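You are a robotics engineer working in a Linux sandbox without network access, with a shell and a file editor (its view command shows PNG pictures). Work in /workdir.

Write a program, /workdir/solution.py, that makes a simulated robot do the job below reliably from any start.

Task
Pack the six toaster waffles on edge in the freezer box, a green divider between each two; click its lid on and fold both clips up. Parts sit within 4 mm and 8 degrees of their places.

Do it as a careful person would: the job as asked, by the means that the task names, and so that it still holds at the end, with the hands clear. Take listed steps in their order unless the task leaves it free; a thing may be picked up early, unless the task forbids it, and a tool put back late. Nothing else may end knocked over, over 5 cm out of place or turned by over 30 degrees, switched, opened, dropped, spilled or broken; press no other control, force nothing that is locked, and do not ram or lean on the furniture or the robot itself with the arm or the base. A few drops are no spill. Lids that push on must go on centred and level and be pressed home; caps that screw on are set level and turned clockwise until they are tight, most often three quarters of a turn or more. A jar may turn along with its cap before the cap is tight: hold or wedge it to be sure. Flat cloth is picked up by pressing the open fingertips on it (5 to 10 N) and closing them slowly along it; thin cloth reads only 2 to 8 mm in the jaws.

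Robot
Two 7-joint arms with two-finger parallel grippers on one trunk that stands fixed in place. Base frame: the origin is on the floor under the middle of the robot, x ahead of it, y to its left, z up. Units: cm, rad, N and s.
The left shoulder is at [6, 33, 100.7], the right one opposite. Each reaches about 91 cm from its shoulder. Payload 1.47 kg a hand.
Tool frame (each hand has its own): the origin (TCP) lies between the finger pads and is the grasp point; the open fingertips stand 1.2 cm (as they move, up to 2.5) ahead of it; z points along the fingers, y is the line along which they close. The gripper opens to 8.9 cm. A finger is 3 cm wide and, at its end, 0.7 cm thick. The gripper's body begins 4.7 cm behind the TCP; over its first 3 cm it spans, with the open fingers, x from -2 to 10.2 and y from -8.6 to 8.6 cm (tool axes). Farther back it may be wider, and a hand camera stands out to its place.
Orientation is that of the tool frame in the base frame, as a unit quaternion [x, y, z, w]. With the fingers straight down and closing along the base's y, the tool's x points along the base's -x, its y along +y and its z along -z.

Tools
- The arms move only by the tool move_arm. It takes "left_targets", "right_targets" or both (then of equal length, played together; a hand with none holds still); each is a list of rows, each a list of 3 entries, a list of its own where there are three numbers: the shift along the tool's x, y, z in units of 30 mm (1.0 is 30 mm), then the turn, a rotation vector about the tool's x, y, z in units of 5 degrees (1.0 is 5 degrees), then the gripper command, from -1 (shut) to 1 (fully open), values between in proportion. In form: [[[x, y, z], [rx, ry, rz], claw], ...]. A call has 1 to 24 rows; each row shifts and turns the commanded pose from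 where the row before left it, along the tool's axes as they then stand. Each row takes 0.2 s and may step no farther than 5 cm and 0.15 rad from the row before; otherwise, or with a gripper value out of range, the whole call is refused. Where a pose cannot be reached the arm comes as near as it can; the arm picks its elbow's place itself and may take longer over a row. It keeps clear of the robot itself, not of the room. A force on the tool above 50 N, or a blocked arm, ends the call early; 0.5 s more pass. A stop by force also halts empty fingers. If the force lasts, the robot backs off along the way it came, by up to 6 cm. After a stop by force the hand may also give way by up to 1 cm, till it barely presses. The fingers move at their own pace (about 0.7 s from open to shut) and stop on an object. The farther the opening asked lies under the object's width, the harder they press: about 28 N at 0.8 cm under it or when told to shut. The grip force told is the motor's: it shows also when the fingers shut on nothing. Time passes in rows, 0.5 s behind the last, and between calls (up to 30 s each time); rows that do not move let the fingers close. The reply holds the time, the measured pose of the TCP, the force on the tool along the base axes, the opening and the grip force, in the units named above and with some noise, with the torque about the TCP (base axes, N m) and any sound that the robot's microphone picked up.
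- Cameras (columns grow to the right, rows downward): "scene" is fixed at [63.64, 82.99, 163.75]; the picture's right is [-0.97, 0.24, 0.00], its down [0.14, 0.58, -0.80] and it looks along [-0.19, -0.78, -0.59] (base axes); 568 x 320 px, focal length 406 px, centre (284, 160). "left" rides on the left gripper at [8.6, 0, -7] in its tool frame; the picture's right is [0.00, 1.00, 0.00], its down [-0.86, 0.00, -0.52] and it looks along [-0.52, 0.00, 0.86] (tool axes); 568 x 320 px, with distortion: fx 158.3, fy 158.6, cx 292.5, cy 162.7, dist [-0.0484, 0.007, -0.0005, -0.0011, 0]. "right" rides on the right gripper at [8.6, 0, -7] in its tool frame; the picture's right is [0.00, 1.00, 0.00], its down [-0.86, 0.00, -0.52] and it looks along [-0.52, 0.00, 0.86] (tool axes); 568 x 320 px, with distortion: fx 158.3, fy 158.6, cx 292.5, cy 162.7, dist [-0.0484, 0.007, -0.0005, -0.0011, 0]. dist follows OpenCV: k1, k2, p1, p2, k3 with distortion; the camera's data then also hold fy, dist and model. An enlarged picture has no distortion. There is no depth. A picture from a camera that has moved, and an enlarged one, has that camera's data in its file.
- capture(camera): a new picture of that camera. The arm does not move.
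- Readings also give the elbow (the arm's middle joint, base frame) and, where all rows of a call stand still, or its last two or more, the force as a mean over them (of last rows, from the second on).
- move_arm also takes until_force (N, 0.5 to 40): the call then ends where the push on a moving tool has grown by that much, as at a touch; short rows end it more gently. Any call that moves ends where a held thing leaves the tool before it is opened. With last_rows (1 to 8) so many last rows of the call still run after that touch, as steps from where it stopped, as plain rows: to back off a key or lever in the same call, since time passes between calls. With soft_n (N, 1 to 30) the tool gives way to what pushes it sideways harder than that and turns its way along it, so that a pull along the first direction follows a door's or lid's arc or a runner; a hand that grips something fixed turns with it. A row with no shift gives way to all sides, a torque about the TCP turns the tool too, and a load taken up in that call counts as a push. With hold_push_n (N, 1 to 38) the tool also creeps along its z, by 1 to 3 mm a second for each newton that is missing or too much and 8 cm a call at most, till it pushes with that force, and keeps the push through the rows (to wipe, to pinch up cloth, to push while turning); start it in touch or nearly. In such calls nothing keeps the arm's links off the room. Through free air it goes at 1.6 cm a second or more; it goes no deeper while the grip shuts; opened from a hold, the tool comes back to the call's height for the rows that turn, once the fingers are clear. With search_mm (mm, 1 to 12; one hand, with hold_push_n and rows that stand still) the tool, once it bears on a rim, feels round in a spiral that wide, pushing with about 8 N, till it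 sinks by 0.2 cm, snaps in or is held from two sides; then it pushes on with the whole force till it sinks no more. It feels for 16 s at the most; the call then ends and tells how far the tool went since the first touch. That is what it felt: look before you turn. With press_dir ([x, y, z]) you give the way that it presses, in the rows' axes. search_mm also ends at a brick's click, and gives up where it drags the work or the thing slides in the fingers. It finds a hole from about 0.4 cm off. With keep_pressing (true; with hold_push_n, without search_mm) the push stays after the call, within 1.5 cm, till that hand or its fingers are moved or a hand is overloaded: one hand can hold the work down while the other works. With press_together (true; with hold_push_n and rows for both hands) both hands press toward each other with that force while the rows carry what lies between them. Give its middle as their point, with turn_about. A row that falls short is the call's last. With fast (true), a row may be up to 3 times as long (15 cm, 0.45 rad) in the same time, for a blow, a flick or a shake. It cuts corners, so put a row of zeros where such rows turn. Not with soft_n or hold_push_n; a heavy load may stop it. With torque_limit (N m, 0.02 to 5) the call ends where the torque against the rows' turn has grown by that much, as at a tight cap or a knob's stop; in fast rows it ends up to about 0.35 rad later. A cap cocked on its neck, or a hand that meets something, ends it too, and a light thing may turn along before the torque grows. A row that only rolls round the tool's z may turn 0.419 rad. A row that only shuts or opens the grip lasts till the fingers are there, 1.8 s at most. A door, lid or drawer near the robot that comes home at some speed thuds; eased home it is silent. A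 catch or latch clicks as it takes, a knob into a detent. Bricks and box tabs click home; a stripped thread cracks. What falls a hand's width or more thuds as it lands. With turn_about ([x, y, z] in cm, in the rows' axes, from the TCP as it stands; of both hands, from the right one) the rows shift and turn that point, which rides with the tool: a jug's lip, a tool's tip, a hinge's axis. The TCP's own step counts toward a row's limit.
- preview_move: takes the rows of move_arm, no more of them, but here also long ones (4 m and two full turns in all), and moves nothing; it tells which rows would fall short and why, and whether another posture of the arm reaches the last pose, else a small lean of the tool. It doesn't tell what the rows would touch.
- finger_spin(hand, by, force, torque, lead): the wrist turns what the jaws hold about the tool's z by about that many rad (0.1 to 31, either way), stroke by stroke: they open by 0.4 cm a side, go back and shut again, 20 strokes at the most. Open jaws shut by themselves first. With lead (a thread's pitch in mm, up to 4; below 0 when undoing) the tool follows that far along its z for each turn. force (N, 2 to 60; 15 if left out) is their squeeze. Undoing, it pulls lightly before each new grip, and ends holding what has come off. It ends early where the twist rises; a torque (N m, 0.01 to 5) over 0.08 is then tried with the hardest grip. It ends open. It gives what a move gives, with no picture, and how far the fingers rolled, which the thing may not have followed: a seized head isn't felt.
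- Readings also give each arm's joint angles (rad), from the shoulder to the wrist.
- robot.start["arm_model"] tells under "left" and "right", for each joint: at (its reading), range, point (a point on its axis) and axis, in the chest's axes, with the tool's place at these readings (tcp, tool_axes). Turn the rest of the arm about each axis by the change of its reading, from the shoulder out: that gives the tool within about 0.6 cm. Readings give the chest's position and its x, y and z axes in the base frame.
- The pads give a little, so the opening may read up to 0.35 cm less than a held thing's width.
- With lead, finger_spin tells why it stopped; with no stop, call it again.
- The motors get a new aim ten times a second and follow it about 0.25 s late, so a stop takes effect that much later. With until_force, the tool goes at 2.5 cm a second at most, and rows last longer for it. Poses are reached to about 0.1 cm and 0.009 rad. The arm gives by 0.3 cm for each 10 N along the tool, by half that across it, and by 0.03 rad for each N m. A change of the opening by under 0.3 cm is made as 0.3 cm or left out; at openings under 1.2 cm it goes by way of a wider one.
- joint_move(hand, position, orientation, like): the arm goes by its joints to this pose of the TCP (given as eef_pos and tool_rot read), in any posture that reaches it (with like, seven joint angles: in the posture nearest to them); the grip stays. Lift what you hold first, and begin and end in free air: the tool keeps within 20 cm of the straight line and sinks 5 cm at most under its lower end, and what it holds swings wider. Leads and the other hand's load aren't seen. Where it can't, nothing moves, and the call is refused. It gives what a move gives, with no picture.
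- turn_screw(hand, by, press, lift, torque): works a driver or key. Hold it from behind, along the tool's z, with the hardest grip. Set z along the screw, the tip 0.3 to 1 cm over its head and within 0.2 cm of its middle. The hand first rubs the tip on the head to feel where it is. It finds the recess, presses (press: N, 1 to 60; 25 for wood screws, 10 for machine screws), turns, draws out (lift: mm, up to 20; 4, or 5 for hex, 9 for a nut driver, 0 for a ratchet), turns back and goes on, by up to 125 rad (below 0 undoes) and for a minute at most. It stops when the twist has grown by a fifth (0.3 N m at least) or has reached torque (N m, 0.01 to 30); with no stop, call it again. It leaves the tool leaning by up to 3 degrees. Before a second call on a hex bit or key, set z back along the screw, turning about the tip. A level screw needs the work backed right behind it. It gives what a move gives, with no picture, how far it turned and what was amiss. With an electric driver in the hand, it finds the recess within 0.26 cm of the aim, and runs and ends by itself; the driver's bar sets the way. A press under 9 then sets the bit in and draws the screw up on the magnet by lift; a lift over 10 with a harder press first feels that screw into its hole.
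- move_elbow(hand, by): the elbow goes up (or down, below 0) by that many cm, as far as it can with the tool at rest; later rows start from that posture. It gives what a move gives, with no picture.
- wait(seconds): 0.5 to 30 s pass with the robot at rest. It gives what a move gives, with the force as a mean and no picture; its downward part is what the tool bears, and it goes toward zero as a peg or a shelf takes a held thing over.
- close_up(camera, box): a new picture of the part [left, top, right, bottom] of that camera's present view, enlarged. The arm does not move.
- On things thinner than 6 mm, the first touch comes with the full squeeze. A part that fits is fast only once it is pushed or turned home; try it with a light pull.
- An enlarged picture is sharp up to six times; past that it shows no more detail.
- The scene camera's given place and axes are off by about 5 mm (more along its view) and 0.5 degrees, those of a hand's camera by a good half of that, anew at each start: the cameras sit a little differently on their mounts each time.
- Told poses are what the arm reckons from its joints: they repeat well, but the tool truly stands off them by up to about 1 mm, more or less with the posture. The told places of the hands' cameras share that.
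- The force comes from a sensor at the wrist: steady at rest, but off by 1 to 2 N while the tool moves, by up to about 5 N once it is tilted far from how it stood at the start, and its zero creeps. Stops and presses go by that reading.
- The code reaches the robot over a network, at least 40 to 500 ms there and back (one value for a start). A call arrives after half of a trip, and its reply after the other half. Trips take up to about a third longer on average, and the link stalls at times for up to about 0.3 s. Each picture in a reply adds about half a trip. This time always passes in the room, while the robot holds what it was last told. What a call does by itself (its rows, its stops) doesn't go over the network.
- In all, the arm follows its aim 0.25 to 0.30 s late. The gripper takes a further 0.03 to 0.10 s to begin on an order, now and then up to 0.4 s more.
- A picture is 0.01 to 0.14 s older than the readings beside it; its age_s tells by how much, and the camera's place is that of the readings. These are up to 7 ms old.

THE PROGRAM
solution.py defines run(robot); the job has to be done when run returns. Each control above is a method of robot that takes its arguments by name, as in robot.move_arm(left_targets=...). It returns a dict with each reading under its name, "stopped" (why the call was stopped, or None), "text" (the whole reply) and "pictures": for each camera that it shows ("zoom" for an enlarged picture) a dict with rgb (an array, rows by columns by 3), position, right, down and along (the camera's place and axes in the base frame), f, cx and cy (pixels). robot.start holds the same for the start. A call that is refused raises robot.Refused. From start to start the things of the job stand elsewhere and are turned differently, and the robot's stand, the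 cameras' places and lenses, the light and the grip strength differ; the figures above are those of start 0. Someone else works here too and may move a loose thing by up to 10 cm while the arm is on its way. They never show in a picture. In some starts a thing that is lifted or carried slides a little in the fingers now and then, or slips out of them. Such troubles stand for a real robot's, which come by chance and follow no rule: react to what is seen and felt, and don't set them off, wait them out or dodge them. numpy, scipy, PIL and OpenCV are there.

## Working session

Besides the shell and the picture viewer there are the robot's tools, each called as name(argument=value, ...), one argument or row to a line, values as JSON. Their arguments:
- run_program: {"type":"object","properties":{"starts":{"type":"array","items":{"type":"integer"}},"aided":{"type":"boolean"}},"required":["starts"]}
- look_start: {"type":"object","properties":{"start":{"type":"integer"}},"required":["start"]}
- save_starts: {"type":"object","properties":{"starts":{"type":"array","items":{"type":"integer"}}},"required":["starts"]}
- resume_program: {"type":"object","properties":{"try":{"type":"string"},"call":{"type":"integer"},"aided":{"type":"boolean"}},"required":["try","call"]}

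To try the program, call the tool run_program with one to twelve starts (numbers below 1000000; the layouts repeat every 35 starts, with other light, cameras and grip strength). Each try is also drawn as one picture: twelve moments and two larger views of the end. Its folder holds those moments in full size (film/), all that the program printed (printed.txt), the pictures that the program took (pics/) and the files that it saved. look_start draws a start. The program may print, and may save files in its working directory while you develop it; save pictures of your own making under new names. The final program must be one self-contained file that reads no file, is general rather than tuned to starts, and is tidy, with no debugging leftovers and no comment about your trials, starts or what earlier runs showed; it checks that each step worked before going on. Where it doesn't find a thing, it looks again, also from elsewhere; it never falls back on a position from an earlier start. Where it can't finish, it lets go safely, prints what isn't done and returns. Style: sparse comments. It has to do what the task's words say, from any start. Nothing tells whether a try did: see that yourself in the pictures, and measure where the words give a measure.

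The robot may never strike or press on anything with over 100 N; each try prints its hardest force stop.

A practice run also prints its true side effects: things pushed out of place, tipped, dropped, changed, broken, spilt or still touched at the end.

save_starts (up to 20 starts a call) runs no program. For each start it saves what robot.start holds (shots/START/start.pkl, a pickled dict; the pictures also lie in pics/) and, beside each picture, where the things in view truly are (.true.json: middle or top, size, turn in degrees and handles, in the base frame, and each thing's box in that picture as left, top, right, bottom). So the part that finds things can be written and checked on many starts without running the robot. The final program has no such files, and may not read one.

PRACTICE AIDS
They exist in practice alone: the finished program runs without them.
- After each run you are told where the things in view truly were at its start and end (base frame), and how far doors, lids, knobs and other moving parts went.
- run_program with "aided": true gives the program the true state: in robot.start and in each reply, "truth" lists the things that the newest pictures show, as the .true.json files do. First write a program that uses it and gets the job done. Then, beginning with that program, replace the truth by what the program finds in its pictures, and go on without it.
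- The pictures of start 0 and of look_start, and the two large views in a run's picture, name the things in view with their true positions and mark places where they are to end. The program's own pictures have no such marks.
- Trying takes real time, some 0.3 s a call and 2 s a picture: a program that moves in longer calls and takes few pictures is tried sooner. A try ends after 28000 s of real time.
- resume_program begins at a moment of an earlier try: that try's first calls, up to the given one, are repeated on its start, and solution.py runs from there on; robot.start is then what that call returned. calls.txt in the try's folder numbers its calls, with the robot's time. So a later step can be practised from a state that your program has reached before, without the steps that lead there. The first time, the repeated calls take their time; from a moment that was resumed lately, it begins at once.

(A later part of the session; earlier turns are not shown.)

View /workdir/runs/030_start3044/film.png

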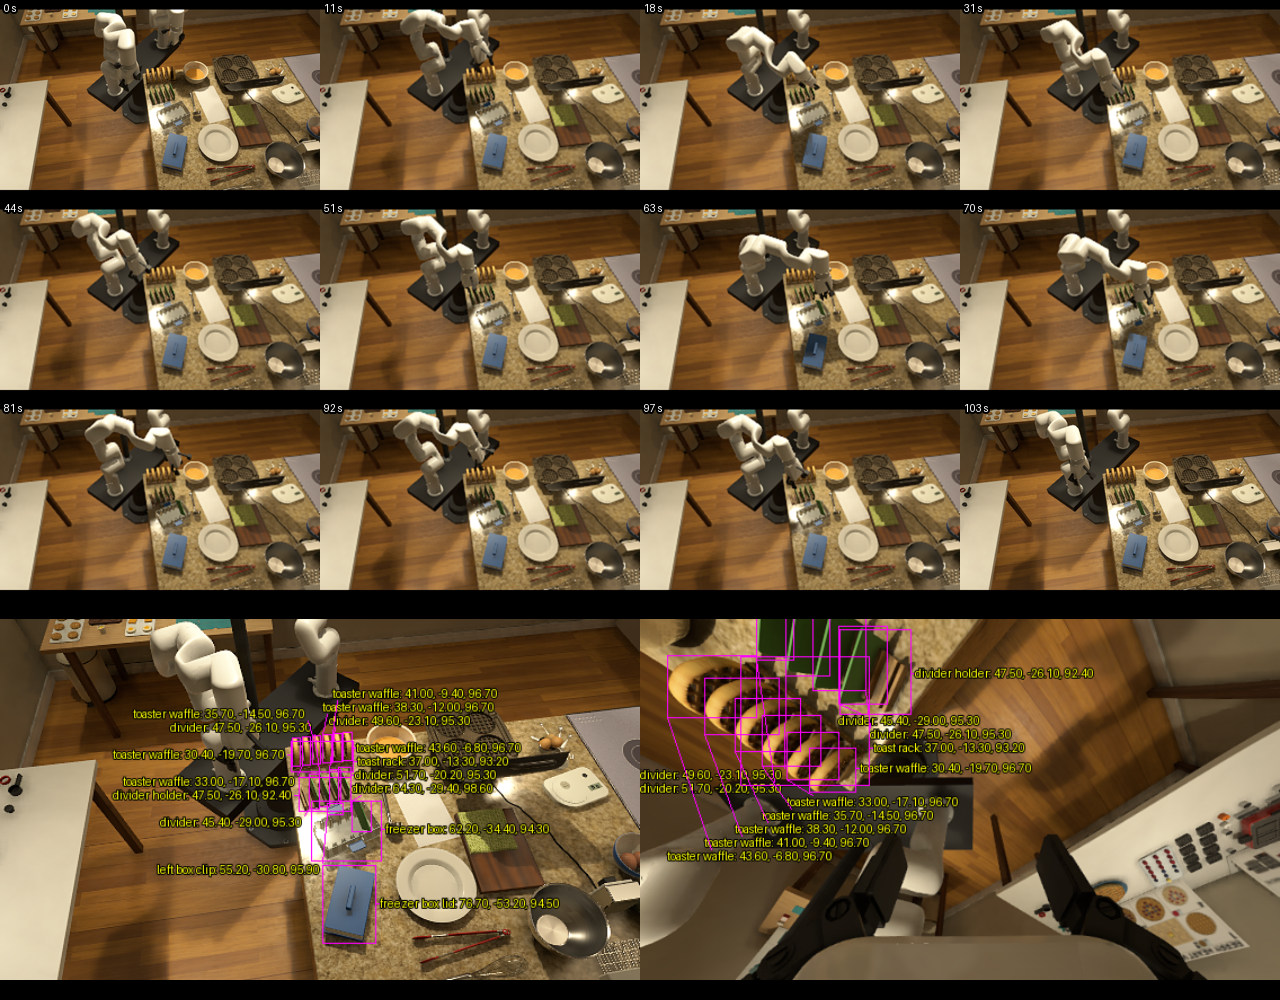

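```bash
cd /workdir && sed -n 420,760p solution.py
```

```text
        gaps = [np.subtract(*[landing(told * mount, part) for told, part in pair]).ravel() for pair in pairs]
        return np.concatenate(gaps + 12 * [edge_misses(fingers, eye.p, rays @ eye.r.T)] + 50 * [0.04 * x])

    x = np.zeros(6)
    for scale in (0.3, 0.1, 0.05):
        x = least_squares(misses, x, loss="cauchy", f_scale=scale).x
    return Pose(x[:3], turn(x[3:] / 50))


class Arm:
    def __init__(self, robot, side, readings):
        self.robot, self.side, self.readings = robot, side, readings
        model = robot.start["arm_model"][side]
        self.shoulder = np.add(readings["chest position"], model["point"][0])
        self.wrist_sign = -np.sign(np.dot(model["axis"][6], model["tool_axes"][2]))
        self.aim, self.jaw = self.pose, FULL_OPEN
        self.lens = View(robot.start["pictures"][side])
        self.lens.pose = self.pose.inverse() * self.lens.pose
        self.mount = None
        self.load = []

    def read(self, name):
        return np.array(self.readings[f"{self.side}_{name}"], float)

    @property
    def pose(self):
        return Pose(self.read("eef_pos"), Rotation.from_quat(self.read("tool_rot")).as_matrix())

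    def toward(self, pose):
        return bearing(pose.p - self.shoulder)

    def twist(self, pose):
        return abs(wrap(hand_heading(pose.r) - self.toward(pose)))

    def slack(self, *poses):
        """How much farther the arm could stretch at the worst of these poses."""
        spans = []
        for pose in poses:
            wrist = (pose([0, 0, -WRIST_BACK]) - self.shoulder) @ pose.r
            spans.append(np.hypot(wrist[2], np.hypot(*wrist[:2]) - WRIST_SIDE))
        return ARM_LENGTH - max(spans)

    def within(self, pose):
        """The pose, drawn toward the shoulder till the arm can reach it."""
        for _ in range(200):
            if self.slack(pose) > 0.6:
                break
            pose = pose + (self.shoulder - pose.p) * [0.004, 0.004, 0]
        return pose

    def between(self, start, goal, step):
        """Poses from start to goal, turning the way that the wrist joint has room for."""
        swing = wrap(hand_heading(goal.r) - hand_heading(start.r))
        if abs(swing) > 0.5:
            wrist = (self.wrist_sign * self.read("joint angles")[6]
                     + wrap(hand_heading(start.r) - hand_heading(self.aim.r))
                     - wrap(self.toward(goal) - self.toward(self.aim)))
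            swing = wrap(wrist + swing) - wrist
        rest = turn_vector((turn(swing * UP) @ start.r).T @ goal.r)
        turning = (abs(swing) + np.linalg.norm(rest)) / min(0.138 + step / 500, step / 8)
        count = int(max(np.linalg.norm(goal.p - start.p) / step, turning)) + 1
        return [Pose(start.p + t * (goal.p - start.p), turn(t * swing * UP) @ start.r @ turn(t * rest))
                for t in np.arange(1, count + 1) / count]

    def through(self, goals, step):
        return [pose for start, goal in zip([self.aim, *goals], goals) for pose in self.between(start, goal, step)]

    def rows(self, poses):
        claw = float(np.clip(2 * self.jaw / FULL_OPEN - 1, -1, 1))
        steps = [a.inverse() * b for a, b in zip([self.aim] + poses, poses)]
        return [[(s.p / 3).tolist(), (turn_vector(s.r) / rad(5)).tolist(), claw] for s in steps]

    def move(self, *goals, jaw=None, step=4.0, pressing=False, **options):
        """Go through the goals. Returns whether a touch, felt with until_force, ended the move."""
        if jaw is not None:
            self.jaw = jaw
        poses = self.through([self.within(pose) for pose in self.through(goals, step)], 4.9)
        for k in range(0, len(poses), 24):
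            stopped = drive({self: poses[k:k + 24]}, **options)
            if stopped and "as much as was asked" in stopped:
                return True
            if stopped:
                raise (Slip if "left the tool" in stopped else Setback)(stopped)
            miss = self.aim.inverse() * self.pose
            if pressing:
                continue
            if np.linalg.norm(miss.p) > 0.5 or np.linalg.norm(turn_vector(miss.r)) > 0.04:
                self.aim = self.pose
                raise Setback(f"the {self.side} arm fell short")
            self.aim *= Pose(0.3 * miss.p, turn(0.3 * turn_vector(miss.r)))
        return False

    def travel(self, goal, height=COUNTER + 16.5, jaw=None):
        """Up to the height, across and down to the goal."""
        self.move(*[pose.at_height(height) for pose in (self.aim, goal) if pose.p[2] < height], goal, jaw=jaw)

    def is_wound_up(self):
        """Whether the elbow has swung aside or the upper arm has rolled over."""
        elbow = level(self.shoulder, self.toward(self.pose)).inverse()(self.read("elbow"))
        return abs(elbow[1]) > 10 or abs(self.read("joint angles")[2]) > 1.3

    def park(self):
        pose = Pose(self.shoulder + [27, 12 * np.sign(self.shoulder[1]), 20], hand_frame(0))
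        with suppress(Setback):
            self.travel(pose, COUNTER + 18)
        if self.is_wound_up() and self.pose.p[2] > COUNTER + 17:
            with suppress(self.robot.Refused):
                self.readings.update(self.robot.joint_move(
                    hand=self.side, position=pose.p.tolist(), like=EASY_POSTURE,
                    orientation=Rotation.from_matrix(pose.r).as_quat().tolist()))
                self.aim = self.pose

    def grip(self, width):
        for _ in range(3):
            self.move(self.aim, jaw=width, pressing=True)
            if abs(self.read("opening") - width) < 0.3 or self.read("grip_force") > 2:
                break
        return float(self.read("opening"))

    def view(self, picture, hidden=()):
        return View(picture, self.mount, [*map(self.pose, hand_shape(self.read("opening"))), *hidden])

    def look(self, points=None, hidden=()):
        """A new picture, enlarged round these points if some are given."""
        if points is None:
            return self.view(self.robot.capture(camera=self.side)["pictures"][self.side], hidden)
        pixels = self.lens.project(self.pose.inverse()(points))
        size = np.array(self.lens.rgb.shape[1::-1])
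        low = np.clip(pixels.min(0), 0, size - 40)
        frame = [int(v) for v in (*low, *np.clip(pixels.max(0), low + 40, size))]
        return self.view(self.robot.close_up(camera=self.side, box=frame)["pictures"]["zoom"], hidden)

    def look_at(self, spot, distance=27.0, swing=0, lean=23, hidden=()):
        """Look down on the spot, leaning as much more as its distance needs."""
        for lean in range(lean, 66, 6):
            r = hand_frame(self.toward(spot) + rad(swing), rad(lean))
            pose = Pose(spot.at_height(COUNTER + 4).p - r @ (CAMERA_AT + distance * CAMERA_AXIS), r)
            if self.slack(pose) > 1:
                break
        self.travel(pose.at_height(max(pose.p[2], COUNTER + (23 if self.load else 18))))
        return self.look(hidden=[*hidden, *map(self.pose, self.load)])

    def survey(self, spot, hidden=()):
        """Views from above the middle and both ends of a thing."""
        if not self.load:
            self.jaw = FULL_OPEN
        spot += turn(self.toward(spot) * UP) @ [-4, 0, 0]
        return [self.look_at(spot * Pose([0, y, 0]), 29, hidden=hidden) for y in (-8, 0, 8)]

    def calibrate(self, spot):
        views, tools = [], []
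        spot = level(self.shoulder, self.toward(spot)) * Pose([min(apart(spot, Pose(self.shoulder)), 50), 0, 0])
        self.travel(self.aim, jaw=FULL_OPEN)
        for stance in ((24, 75, 25), (24, 0, 0), (34, 0, 46), (24, -75, 25)):
            views.append(self.look_at(spot, *stance))
            tools.append(self.pose)
        self.mount = mount_error([View(view.picture) for view in views], tools)


def drive(paths, **options):
    """One call that leads each of these arms through its poses. Returns why it was stopped, if it was."""
    first = next(iter(paths))
    reply = first.robot.move_arm(**{arm.side + "_targets": arm.rows(poses) for arm, poses in paths.items()}, **options)
    first.readings.update(reply, sounds=first.readings["sounds"] + str(reply.get("heard") or ""))
    for arm, poses in paths.items():
        arm.aim = arm.pose if reply["stopped"] else poses[-1]
    return reply["stopped"]


def part_hold(part, lean):
    """The tool's pose on a part that it takes from above by its faces."""
    r = hand_frame(0, rad(lean))
    # Leaning far over a divider, the gripper's body would reach down to the waffles behind it.
    depth = np.interp(lean, (25, 35, 45), (2.6, 1.9, 0.85)) if part is DIVIDER else 2.1 - 1.25 * r[0, 2]
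    return Pose([0.9 * r[0, 2], 0, part.z - depth] - 2.45 * r[:, 2], r)


def askew(tilt, x, z):
    return Pose([x, 0, z], turn([0, -rad(tilt), 0]))


def lid_hold(heading, lean, width):
    """The tool's pose on the lid's handle, with the fingertips just clear of its top."""
    r = hand_frame(heading, rad(lean))
    lowest = turn(heading * UP) @ [-FINGER_HALF * max(0, 1 - lean / 45), 0, LID_H + 0.25]
    return Pose(lowest - r @ [-FINGER_HALF, 0, tips_ahead(width)], r)


class Pusher:
    """A way for one shut hand to fold the clip on the +x side of a box pose."""

    def __init__(self, arm, side, inward, first_lean, last_lean, roll):
        self.arm, self.side, self.inward, self.leans, self.roll = arm, side, inward, (first_lean, last_lean), roll
        self.tip = np.array([FINGER_HALF if inward else -FINGER_HALF, 0, 2.45])
        self.above, self.shut = self.at(10, 7), self.at(6.4, 6.9, 1)
        self.possible = arm.twist(self.shut) < 2.2 and arm.slack(self.above, self.shut) > 1.2
        strain = last_lean - 35 if inward else first_lean + 5 * max(last_lean, 0)
        self.effort = strain + abs(roll) + 25 * arm.twist(self.shut)
        self.forearm = np.linspace(arm.shoulder, self.shut([0, 0, -WRIST_BACK]), 12)[:, :2]

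    def at(self, x, z, progress=0.0):
        r = hand_frame(np.pi * self.inward, rad(np.interp(progress, (0, 1), self.leans)), rad(self.roll))
        return self.side * Pose([x, 0, z] - r @ self.tip, r)

    def fingertip(self):
        return self.side.inverse()(self.arm.pose(self.tip))

    def sees_clip_open(self):
        # With the camera on the outer side, the fingers hide the clip till the hand has risen.
        self.arm.move(self.at(10, 7 if self.inward else 15, 1))
        view = self.arm.look(self.side(block((5, 10), (-4, 4), (3, 8))))
        patch = self.side(block((7.9, 8.3), np.linspace(-1.8, 1.8, 7), [HINGE_H + 0.2]))
        return (view.sample(patch[None]) @ BLUE > 0.25).mean() > 0.3


def clip_plan(arms, box):
    """The easiest pair of pushers for the two clips, with the arms well apart."""
    def ways(arm, side):
        leans = ((0, 0, 0), (0, 10, 0), (0, 20, 0), (0, 20, 4), (1, 35, 35), (1, 45, 45), (1, 55, 55))
        rolls = (0, 15, -15, 25, -25, 35, -35, 45, -45)
        pushers = [Pusher(arm, side, inward, first, last - 12 * (abs(roll) > 25 and not inward), roll)
                   for (inward, first, last), roll in itertools.product(leans, rolls)]
        return [pusher for pusher in pushers if pusher.possible]

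    def effort(pair):
        gap = min(np.linalg.norm(a.forearm - b.forearm[-1], axis=1).min() for a, b in (pair, pair[::-1]))
        return pair[0].effort + pair[1].effort + 12 * max(0, 26 - gap)

    pairs = [pair for side in (box, box * HALF_TURN)
             for pair in itertools.product(ways(arms[0], side), ways(arms[1], side * HALF_TURN))]
    if not pairs:
        raise Stuck("the clips are out of reach")
    return min(pairs, key=effort)


class Job:
    def __init__(self, robot):
        self.robot, self.readings = robot, dict(robot.start, sounds="")
        self.arms = [Arm(robot, side, self.readings) for side in ("left", "right")]
        self.arm = self.box = self.lid = self.way_back = None
        self.stands, self.misses = {}, []

    def use(self, arm):
        if arm is not self.arm:
            self.arms[arm is self.arms[0]].park()
            self.arm = arm
        if arm.mount is None and self.box:
            arm.calibrate(self.next_to(self.box))
        if arm.is_wound_up():
            arm.park()

    def next_to(self, pose):
        """The neighbouring place in the row of things that begins with the lid."""
        return pose + (pose.p - self.lid.p) * [1, 1, 0] * 15 / apart(pose, self.lid)

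    def locate(self, name, model, guess, least, hidden=()):
        """Look for a thing at the guess, then round about it."""
        ring = [guess + 22 * turn(angle * UP)[:, 0] for angle in self.arm.toward(guess) + rad([180, 90, 0, -90])]
        for spot in [guess, *ring]:
            for _ in range(3):
                views = self.arm.survey(spot, hidden)
                found, score = search(views, model, search(views, model, spot, 24)[0], 8, 0.12, 0.2)
                if score > least and agree(found, spot, 3):
                    return found.facing(guess.yaw)
                spot = found
        raise Stuck(f"the {name} cannot be found")

    def locate_box(self):
        return self.locate("box", box_edges, self.box, 0.4, [self.lid(LID_BULK)])

    def get_bearings(self):
        views = [View(self.robot.start["pictures"]["scene"])]
        views += [arm.view(self.robot.start["pictures"][arm.side]) for arm in self.arms]
        hint = search(views, lid_edges, Pose([60, 0, COUNTER]), 60, cell=0.6)[0]
        self.arms.sort(key=lambda arm: apart(hint, Pose(arm.shoulder)))
        for aside, arm in itertools.product((0.45, 1.3), self.arms):
            self.use(arm)
            spot = Pose([55, aside * arm.shoulder[1], COUNTER])
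            view = arm.look_at(spot, 34, lean=40)
            self.lid, lid_score = search([view], lid_edges, spot, 46)
            view.hide([self.lid(LID_BULK)])
            box, box_score = search([view], box_edges, spot, 46)
            if box_score > 0.4 and lid_score > 0.6:
                break
        else:
            raise Stuck("the box and its lid cannot be found")
        self.arms.sort(key=lambda arm: apart(self.lid, Pose(arm.shoulder)))
        self.box = box.facing(self.arms[0].toward(box))
        self.use(self.arms[0])
        self.box = self.locate_box()

    def find_stand(self, part):
        guess = self.next_to(self.stands.get(DIVIDER, self.box)).at_height(COUNTER + part.stand)
        self.stands[part] = self.locate(f"{part.name}s", row_edges(part), guess, 0.35, [self.box(BOX_BULK)])
        return [self.stands[part] * Pose([0, y, 0]) for y in offsets(part, part.spacing)]

    def take_stock(self, part, count):
        """Where the parts that are still to be packed stand now."""
        for x, y in ((0, 0), (0, 8), (0, -8), (-7, 0), (7, 0)):
            spot = self.stands[part] * Pose([x, y, 0])
            found = matches(self.arm.survey(spot, [self.box(BOX_BULK)]), part_edges(part), spot, 21, 0.6, 0.2)
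            found = [pose for pose, score in itertools.islice(found, count + 3) if score > 0.3]
            if len(found) >= count:
                return sorted(found, key=lambda pose: sum(apart(pose, miss) < 1.5 for miss in self.misses))[:count]
        raise Stuck(f"only {len(found)} of the {count} {part.name}s still to be packed stand ready")

    def slot(self, part, y):
        return self.box * Pose([0, y, FLOOR + part.z])

    def next_transfer(self, part, stock, free):
        """Share the parts out among the free places so that all can be reached, and choose the next."""
        def easiest(y, item):
            slot, ways = self.slot(part, y), [(1e3, None, None, item)]
            for arm, lean, turned in itertools.product(self.arms, (15, 25, 35, 45), (0, 1)):
                hold, source = part_hold(part, lean), item.facing(slot.yaw + turned * np.pi)
                above = (source + 4.5 * UP, slot + ENTRY * UP)
                if arm.twist(source * hold) < 2.3 and arm.slack(*[pose * hold for pose in above]) > 1:
                    spread = (apart(source, shoulder) - apart(slot, shoulder)) ** 2 / 1000
                    effort = lean + 15 * arm.twist(source * hold) + 8 * turned + 50 * (arm is self.arms[1])
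                    ways.append((effort - spread, arm, hold, source))
            return min(ways, key=lambda way: way[0])

        shoulder = Pose(self.arms[0].shoulder)
        ways = [[easiest(y, item) for item in stock] for y in free]
        pairs = zip(*linear_sum_assignment([[way[0] for way in row] for row in ways]))
        pairs = [(ways[i][j][1] is self.arms[0], apart(stock[j], shoulder), i, j) for i, j in pairs if ways[i][j][1]]
        if not pairs:
            raise Stuck(f"no {part.name} stands within reach, and {len(free)} more are needed")
        i, j = min(pairs)[2:]
        del stock[j]
        return (*ways[i][j][1:], free[i])

    def look_closely(self, part, pose):
        return self.arm.look(pose(block((-6, 6), (-5, 5), (-part.z, part.z))))

    def sight_part(self, part, pose):
        return pinpoint(self.look_closely(part, pose), part_edges(part), pose, 0.55, PART_PASSES)

    def approach_box(self, stance):
        """Bring the tool to this pose over the box, wherever that stands now. Returns a picture from there."""
        for _ in range(4):
```

```bash
cd /workdir && sed -n 760,1102p solution.py
```

```text
        for _ in range(4):
            self.arm.travel(self.box * stance, COUNTER + stance.p[2])
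            view = self.arm.look(self.box(BOX_SIGHT))
            expected, found = self.box, pinpoint(view, box_edges, self.box, 0.4)
            self.box = found or self.locate_box()
            if found and agree(found, expected, 0.8):
                return view
        raise Stuck("the box cannot be made out")

    def take_up(self, pose, bulk):
        """Note that the hand has gripped the thing at this pose. Returns the tool's pose on it."""
        hold = pose.inverse() * self.arm.pose
        self.way_back, self.arm.load = self.arm.aim, [hold.inverse()(bulk)]
        return hold

    def pick(self, part, item, hold):
        """Grip the part where it stands. Returns the tool's pose on it."""
        arm = self.arm
        for _ in range(3):
            arm.travel(item * hold + 4.5 * UP, jaw=part.jaw)
            expected, item = item, self.sight_part(part, item)
            if not item:
                self.misses.append(expected)
                raise Setback(f"a {part.name} is not where it was")
            if agree(item, expected):
                break
        return self.grasp(part, item, hold)

    def grasp(self, part, item, hold):
        arm = self.arm
        if arm.move(item * hold + 3.2 * UP, item * hold, until_force=4):
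            raise Setback(f"the fingers met something beside a {part.name}")
        if arm.grip(part.squeeze) < part.y:
            raise Setback(f"the fingers missed a {part.name}")
        taken = self.take_up(item, block((-1, 1), (-1, 1), (-1, 1)) * [part.x, part.y, part.z])
        arm.move(arm.aim + 3.5 * UP, step=1)
        return Pose(taken.p * [1, 0, 1], hold.r)

    def carry(self, part, hold, y):
        """Bring the part over its place. Returns the tool's pose on it as seen there."""
        view = self.approach_box(hold + [0, y, part.clear + part.z])
        if self.arm.slack(self.slot(part, y) * hold + ENTRY * UP) < 0.4:
            raise Setback(f"the {part.name}'s place is out of reach with this grip")
        play = np.array([part is DIVIDER, 1, 0, 0, 0, 0])
        seen, share = fit(view, part_edges(part), self.arm.pose * hold.inverse(), play, PART_PASSES)
        return seen.inverse() * self.arm.pose if share > 0.5 else hold

    def lead_in(self, hold, slot):
        """Dip the divider's near corner into its slot, slide it up to the wall, then swing the far one down."""
        def cornered(x, height, tilt):
            corner = Pose([-DIVIDER.x, 0, -DIVIDER.z])
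            return slot * corner * askew(tilt, x, BOX_H - FLOOR + height) * corner.inverse() * hold

        arm, depth = self.arm, -0.6
        arm.move(cornered(0.45, 2, 7))
        if arm.move(cornered(0.45, depth, 7), step=0.25, until_force=3):
            depth += arm.pose.p[2] - cornered(0.45, depth, 7).p[2] + 0.6
            arm.move(cornered(0.45, depth, 7))
        swing = [cornered(-0.06, depth, 7)] * 2 + [cornered(-0.06, depth, 0), cornered(-0.03, depth - 0.6, 0)]
        return not arm.move(*swing, step=0.2, until_force=5)

    def insert(self, part, hold, y):
        """Lower the part into its place, far enough to be let go."""
        for nudge in NUDGES:
            hold = self.carry(part, hold, y)
            slot = self.slot(part, y) * Pose([*nudge, 0])
            if part is WAFFLE:
                self.arm.move(slot * hold + ENTRY * UP)
            elif not self.lead_in(hold, slot):
                continue
            self.arm.move(slot * hold + 0.1 * UP, step=1, until_force=4)
            if self.arm.pose.p[2] - (slot * hold).p[2] < 3:
                return
        raise Setback(f"a {part.name} would not go in")

    def put_back(self, jaw):
        """Set what the hand holds down where it was taken."""
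        self.arm.travel(self.way_back + 8 * UP, self.way_back.p[2] + 11.5)
        for aside in (0, 0.2, -0.2, 0.4, -0.4, 0):
            place = self.way_back * Pose([0, aside, 0])
            self.arm.move(place + 3 * UP, place, step=1, until_force=4)
            if self.arm.pose.p[2] - place.p[2] < 1.4:
                break
        self.let_go(jaw)

    def let_go(self, jaw):
        self.way_back, self.arm.load = None, []
        self.arm.grip(jaw)
        self.arm.move(self.arm.aim + 4.5 * UP, step=2)

    def is_seated(self, part, hold, y):
        slot = self.slot(part, y)
        above = slot * hold + 4.5 * UP
        self.arm.travel(above, above.p[2] + min(apart(above, self.arm.aim), 4))
        crown = self.look_closely(part, slot).sample(slot(grid((1, 0), 7, 0.08, part.z)))
        return np.nan_to_num(crown @ part.tone).mean(1).max() > part.tint

    def askew_lie(self, slot):
        """How a divider that sticks out of the slot lies, if one does."""
        points = grid((0, 11), 28, 0.25, 0)[:28, :, [0, 2, 1]]
        greens = [view.sample(slot(points)) @ GREEN for view in self.arm.survey(slot)]
        green, lies = np.fmax(np.fmin.reduce(greens), 0.05) ** 2, []
        for lie in ASKEW:
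            inside = green[(abs(askew(*lie).inverse()(points)) < [DIVIDER.x, 1, DIVIDER.z + 0.2]).all(-1)]
            lies.append((inside.sum() / np.sqrt(inside.size) / np.linalg.norm(green), np.quantile(inside, 0.75), lie))
        likeness, strength, lie = max(lies)
        if strength < 0.35:
            return None
        if likeness < 0.6:
            raise Stuck("a divider lies across the box")
        return lie

    def retrieve(self, slot, home):
        """Take a divider that has fallen askew into the slot back to its holder. Returns whether there was one."""
        for attempt in range(5):
            lie = self.askew_lie(slot)
            if not lie:
                return attempt > 0
            tilt, pose = lie[0], slot * askew(*lie)
            hold, goal = part_hold(DIVIDER, np.clip(33, 5 - tilt, 65 - tilt)), home.facing(slot.yaw)
            if tilt == 90:
                # The hand cannot turn it level in one go, so it is first stood on a corner.
                hold, goal = hold + [3.9, 0, 0], slot * askew(*ASKEW[1])
            if self.arm.slack(pose * hold + 3 * UP, goal * hold + 3 * UP) < 0.6:
                break
            try:
                self.arm.travel(pose * hold + 8 * UP, jaw=DIVIDER.jaw)
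                self.grasp(DIVIDER, pose, hold)
                self.way_back = goal * hold + 0.4 * UP
                self.put_back(DIVIDER.release)
            except Setback as setback:
                self.recover(setback, DIVIDER.release)
        raise Stuck("a divider lies askew in the box")

    def transfer(self, part, stock, free):
        """Move the next part into the box. Returns the places that this has filled."""
        arm, hold, item, y = self.next_transfer(part, stock, free)
        try:
            self.use(arm)
            self.insert(part, self.pick(part, item, hold), y)
            self.let_go(part.release)
            if self.is_seated(part, hold, y):
                return [y]
            print(f"Trying again: a {part.name} did not reach its place")
        except Setback as setback:
            self.recover(setback, part.release)
        slot = self.slot(part, y)
        if apart(arm.pose, slot) > 7 or (part is DIVIDER and self.retrieve(slot, item)):
            return []
        # A waffle that slips on its way may drop into any free place.
        return [place for place in (free if part is WAFFLE else [y]) if self.is_seated(part, hold, place)]

    def pack(self, part):
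        self.use(self.arms[0])
        stock, free = self.find_stand(part), offsets(part, PITCH)
        for _ in range(part.count + 8):
            if len(stock) < len(free):
                stock = self.take_stock(part, len(free))
            filled = self.transfer(part, stock, free)
            free = [y for y in free if y not in filled]
            if not free:
                return
        raise Stuck(f"{len(free)} {part.name}s would not go in")

    def recover(self, setback, jaw):
        """Free the hand after a setback."""
        for _ in range(3):
            print("Trying again:", setback)
            try:
                if self.way_back and not isinstance(setback, Slip):
                    return self.put_back(jaw)
                return self.let_go(max(jaw, self.arm.jaw))
            except Setback as another:
                setback = another
                self.arm.park()
        raise Stuck(str(setback))

    def lid_way(self):
        """The easiest grip on the handle that reaches both the lid and the box."""
        arm, ways = self.arm, []
        for lean, quarter, box in itertools.product(range(10, 61, 10), range(4), (self.box, self.box * HALF_TURN)):
            width = 2 * (HANDLE_X if quarter % 2 else HANDLE_Y)
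            hold = lid_hold(quarter * np.pi / 2, lean, width)
            if arm.slack(self.lid * hold + 3 * UP, box * hold + 11 * UP) > 1:
                twist = arm.twist(box * hold) + arm.twist(self.lid * hold)
                ways.append((lean + 4.6 * width + 10 * twist, hold, width, box))
        if not ways:
            raise Stuck("the lid is out of reach")
        return min(ways, key=lambda way: way[0])[1:]

    def sight_lid(self, pose):
        return pinpoint(self.arm.look(pose(LID_BULK * [1.25, 1.15, 1])), lid_edges, pose, 0.55)

    def pick_lid(self, hold, width):
        arm = self.arm
        arm.travel(self.lid * hold + 3 * UP, jaw=min(width + 2.4, FULL_OPEN))
        lid = self.sight_lid(self.lid)
        if not lid:
            raise Setback("the lid is not where it was")
        if arm.move(lid * hold + 2.6 * UP, lid * hold, until_force=4):
            raise Setback("the fingers met something beside the handle")
        if abs(arm.grip(width - 1.2) - width) > 0.6:
            raise Setback("the fingers missed the handle")
        self.lid = self.sight_lid(lid) or lid
        return self.take_up(self.lid, LID_BULK)

    def lid_is_home(self):
        return self.readings["sounds"].rfind("snap") > self.readings["sounds"].rfind("pop")

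    def press_lid(self):
        arm, rest = self.arm, self.arm.aim
        while not self.lid_is_home() and arm.read("force")[2] < 38 and rest.p[2] - arm.aim.p[2] < 6:
            arm.move(arm.aim + -0.35 * UP, step=0.2, pressing=True)
        arm.move(arm.pose, pressing=True)
        return self.lid_is_home()

    def set_lid_on(self, hold):
        arm, height = self.arm, (self.box * hold).p[2] + 12
        beside = self.box.facing(arm.toward(self.box)) * Pose([-15, 0, 0])
        arm.travel((beside.facing(self.box.yaw) * hold).at_height(height), height)
        box = pinpoint(arm.look(self.box(BOX_SIGHT), map(arm.pose, arm.load)), full_box_edges, self.box, 0.4)
        if not (box and agree(box, self.box, 0.8)):
            raise Setback("the box is not where it was")
        arm.travel((self.box * hold).at_height(height), height)
        for x, y in ((0, 0), (0, 0), (0.25, 0), (-0.25, 0), (0, 0.25), (0, -0.25)):
            held = arm.pose * hold.inverse()
            seen, share = fit(arm.look(held(LID_BULK * [1.25, 1.15, 1])), lid_edges, held, HANGING, (1.2, 0.5, 0.22))
            if share > 0.4 and np.linalg.norm(seen(LID_BULK) - held(LID_BULK), axis=1).max() > 0.6:
                hold = seen.inverse() * arm.pose
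            goal = self.box * Pose([x, y, LID_SEAT]) * hold
            arm.move(goal + 4.8 * UP)
            if not arm.move(goal + 0.8 * UP, step=1, until_force=4):
                arm.move(goal + -0.6 * UP, step=0.2, until_force=4)
            if arm.pose.p[2] - goal.p[2] < 0.6 and self.press_lid():
                return True
            arm.move(goal + 4.8 * UP, step=1)
        return False

    def close_lid(self):
        self.use(self.arms[0])
        for attempt in range(5):
            if attempt:
                self.lid = self.locate("lid", lid_edges, self.lid, 0.65)
            hold, width, self.box = self.lid_way()
            jaw = min(width + 2.4, FULL_OPEN)
            expected, self.arm.jaw = self.box, jaw
            if apart(self.lid, self.box) > 5:
                self.approach_box(Pose(19 * UP, hand_frame(hand_heading(hold.r), rad(25))))
            if not agree(self.box, expected, 1):
                continue
            try:
                if self.set_lid_on(self.pick_lid(hold, width)):
                    self.let_go(jaw)
                    return
                self.put_back(jaw)
            except Setback as setback:
                if isinstance(setback, Slip):
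                    fallen = self.arm.pose * hold.inverse()
                    self.lid = level(fallen.p, fallen.yaw).at_height(COUNTER + LID_SEAT * (apart(fallen, self.box) < 5))
                self.recover(setback, jaw)
        raise Stuck("the lid would not click on")

    def locate_closed_box(self):
        lid = self.box + LID_SEAT * UP
        self.lid = self.sight_lid(lid) or self.locate("closed box", lid_edges, lid, 0.65)
        self.box = self.lid.at_height(COUNTER)

    def press_lid_again(self):
        handle = self.lid * self.lid_way()[0]
        self.arm.travel(handle + 4 * UP, COUNTER + 20, jaw=0)
        if self.arm.move(handle, step=0.3, until_force=4):
            self.press_lid()
        self.arm.move(handle + 4 * UP)

    def fold(self, plan):
        """Swing both clips up at once, so that the box cannot slide away from either hand."""
        paths = {}
        for pusher in plan:
            pusher.arm.travel(pusher.above + 7 * UP, COUNTER + 18, jaw=0)
            pusher.arm.move(pusher.above, pusher.at(9.7, 4.2), until_force=4)
            if pusher.fingertip()[2] > 7:
                raise Setback("a hand met something above its clip")
            low = np.clip(pusher.fingertip()[2] + 0.05, 4.2, 4.9)
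            paths[pusher.arm] = [pusher.at(x, low + (6.8 - low) * rise, rise) for x, rise in FOLD]
        stopped = drive(paths)
        if stopped:
            raise Setback(stopped)

    def squeeze(self, plan):
        """Press both clips home at once, so that each hand backs the other. Returns whether both took."""
        rests = [pusher.arm.aim for pusher in plan]
        for _ in range(30):
            drive({p.arm: [p.arm.aim + (0.4 * (rest.p[2] - p.arm.pose.p[2]) * UP - 0.13 * p.side.r[:, 0])]
                   for p, rest in zip(plan, rests)})
            force = max(np.linalg.norm(p.arm.read("force")) for p in plan)
            clicks = self.readings["sounds"].count("click")
            if clicks >= 2 or force > 40 or not self.lid_is_home():
                break
        # Two clicks at once sound as one; then the width between the fingertips tells.
        shut = clicks >= 2 or (clicks == 1 and sum(p.fingertip()[0] for p in plan) + 0.016 * force < SHUT_WIDTH)
        drive({p.arm: [Pose((p.arm.aim.p + rest.p) / 2, rest.r), rest, rest + 3 * p.side.r[:, 0]]
               for p, rest in zip(plan, rests)})
        return shut and not any(pusher.sees_clip_open() for pusher in plan)

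    def shut_clips(self):
        for _ in range(3):
            self.locate_closed_box()
            if not self.lid_is_home():
                self.press_lid_again()
            plan, shut = clip_plan(self.arms, self.box), False
            try:
                self.fold(plan)
                shut = self.squeeze(plan)
            except Setback as setback:
                print("Trying again:", setback)
            self.arms[1].park()
            self.arm.travel(self.arm.aim.at_height(COUNTER + 18))
            self.arm.look_at(self.box, 31)
            if shut and self.lid_is_home():
                return
        raise Stuck("the clips would not catch")

    def withdraw(self):
        if self.way_back:
            with suppress(Setback):
                self.put_back(min(self.arm.read("opening") + 1, FULL_OPEN))
        for arm in self.arms[::-1]:
            arm.park()


def run(robot):
    job = Job(robot)
    steps = [("finding the box", job.get_bearings), ("packing the dividers", lambda: job.pack(DIVIDER)),
             ("packing the waffles", lambda: job.pack(WAFFLE)), ("clicking the lid on", job.close_lid),
             ("folding the clips up", job.shut_clips)]
    try:
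        while steps:
            steps[0][1]()
            del steps[0]
        print("Done: the box is packed, its lid is on and both clips are up.")
    except (Setback, Stuck, robot.Refused, ValueError, cv2.error) as trouble:
        print(f"Stopped: {trouble}. Not done: {', '.join(name for name, _ in steps)}.")
    job.withdraw()
```

```bash
cd /workdir && rm -f v/a.png && python - <<'E'
import cv2,numpy as np
d='runs/030_start3044/pics/'
ims=[cv2.imread(d+n) for n in ('051_right.png','053_right.png','055_right.png','058_zoom.png')]
print([i.shape for i in ims])
ims=[cv2.resize(i[40:260,140:440],None,fx=2,fy=2,interpolation=cv2.INTER_CUBIC) for i in ims[:3]]+[cv2.resize(ims[3],(600,440))]
cv2.imwrite('v/a.png',np.vstack([np.hstack(ims[:2]),np.hstack(ims[2:])]))
E
cat runs/030_start3044/pics/051_right.json; cat dev/env.py; cat dev/hooks.py; ls dev
```

```text
[(320, 568, 3), (320, 568, 3), (320, 568, 3), (319, 568, 3)]
{"position": [61.5, -36.73, 123.92], "right": [-0.0663, -0.9978, -0.0022], "down": [-0.9878, 0.0653, 0.1409], "along": [-0.1404, 0.0115, -0.99], "f": 158.3, "cx": 292.5, "cy": 162.7, "fy": 158.6, "dist": [-0.0484, 0.007, -0.0005, -0.0011, 0], "model": "radial", "age_s": 0.089}import sys,time,warnings; sys.path.insert(0,'/workdir/dev')
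from data import *
for f in sorted(glob.glob('/workdir/src/[1-4]*.py')): exec(compile(open(f).read(),f,'exec'))
MF='/workdir/dev/%s.pkl'%os.environ.get('M','mounts')
MOUNTS=pickle.load(open(MF,'rb')) if os.path.exists(MF) else {}
def true(e,name): return [level(np.add(t['centre'],[0,0,.1]),rad(t['yaw'])) for t in e['truth'] if t['name']==name]
def mount(r,side):
    if (r.name,side) not in MOUNTS:
        N=r.notes('calib',side=side)
        if not N: return None
        N=r.notes('overview',side=side)[:1]+N
        m=mount_error([View(r.pic(e)) for e in N],[Pose(e['p'],e['r']) for e in N])
        MOUNTS[r.name,side]=(m.p,m.r); pickle.dump(MOUNTS,open(MF,'wb'))
    return Pose(*MOUNTS[r.name,side])
def view(r,e):
    T=Pose(e['p'],e['r']); return View(r.pic(e),Pose(*e['mount']) if 'mount' in e else mount(r,e['side']),[T(s) for s in hand_shape(e['opening'])])
def draw(v,model,pose,S=1,width=.25):
    im=cv2.resize((255*(v.rgb/255)**.7).astype(np.uint8),None,fx=S,fy=S,interpolation=cv2.INTER_CUBIC)
    rows=model(pose.inverse()(v.pose.p)); f,p=trace(v,rows,pose,width)
    for pts,c in((rows[:,:3],(255,0,0)),(p[f],(0,255,255))):
        for q in (v.project(pose(pts))+.5)*S-.5: cv2.circle(im,tuple(np.clip(np.round(q),-99,9999).astype(int)),1,c,-1)
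    return im

_run = run
def run(robot):
    import traceback
    spy = Spy(robot); G = globals()
    def show(x):
        if isinstance(x, Pose): return '<%.2f %.2f %.2f y%.1f t%.1f>' % (*x.p, np.degrees(x.yaw), np.degrees(np.arccos(np.clip(abs(x.r[2, 2]), 0, 1))))
        if isinstance(x, Part): return x.name
        if isinstance(x, Arm): return x.side
        if isinstance(x, Pusher): return f'{x.arm.side} in{x.inward} {x.leans} r{x.roll}'
        if isinstance(x, View): return 'V'
        if isinstance(x, (float, np.floating)): return '%.2f' % x
        if isinstance(x, (list, tuple)): return '(' + ' '.join(map(show, x)) + ')'
        if isinstance(x, (np.ndarray, Job)): return ''
        if callable(x): return x.__qualname__.split('.')[0]
        return str(x)
    def hook(owner, name):
        f = G[name] if owner is None else getattr(owner, name)
        def g(*a, **k):
            try: out = f(*a, **k)
            except Exception as e: spy.note(name, show(a), 'RAISED', repr(e)[:150]); raise
            if name == 'look':
                s = a[0]; m = s.mount or Pose(); st = [x.name for x in traceback.extract_stack() if x.name not in ('g', '<listcomp>', '<lambda>')]
                spy.log.append(dict(note=st[-1], stack=st[-5:], pic=spy.npic-1, truth=spy.truth, side=s.side, p=s.pose.p, r=s.pose.r, opening=float(s.read('opening')), mount=(m.p, m.r)))
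            else: spy.note(name, show(a), '->', show(out))
            return out
        G.__setitem__(name, g) if owner is None else setattr(owner, name, g)
    for n in ('search', 'fit', 'mount_error', 'clip_plan'): hook(None, n)
    hook(Arm, 'look')
    for n in list(vars(Job)):
        if callable(getattr(Job, n)) and not n.startswith('_') and n not in ('slot', 'use', 'lid_is_home'): hook(Job, n)
    try: G.get('experiment', _run)(spy)
    finally: spy.close()
aided1.py
aided2.py
base.py
cal0.py
cal1.py
data.py
endcheck.py
env.py
exp_grip.py
feas.py
final_v41.py
hooks.py
lay.py
lg.sh
m4.npy
mk.sh
mont.py
mounts.pkl
moved.py
moves.py
old_arm.py
packed.py
pk.py
pm.py
q1.py
q2.py
q3.py
ref.pkl
rep.py
sol_aided1.py
sol_aided2.py
sol_v2_dev.py
spy.py
src_v1
src_v2
src_v3
src_v4
sum.py
t_beside.py
t_box.py
t_carve.py
t_clip.py
t_drop.py
t_ends.py
t_fit.py
t_glob.py
t_hand.py
t_hull.py
t_hull2.py
t_hull3.py
t_lid.py
t_mount.py
t_pack.py
t_plan.py
t_retr.py
t_scene.py
t_seat.py
t_seat2.py
t_seat3.py
t_single.py
t_survey.py
t_tone.py
t_w.py
t_x.py
t_x2.py
t_x3.py
t_x4.py
t_y.py
x_drops.py
x_faults.py
x_survey.py
```

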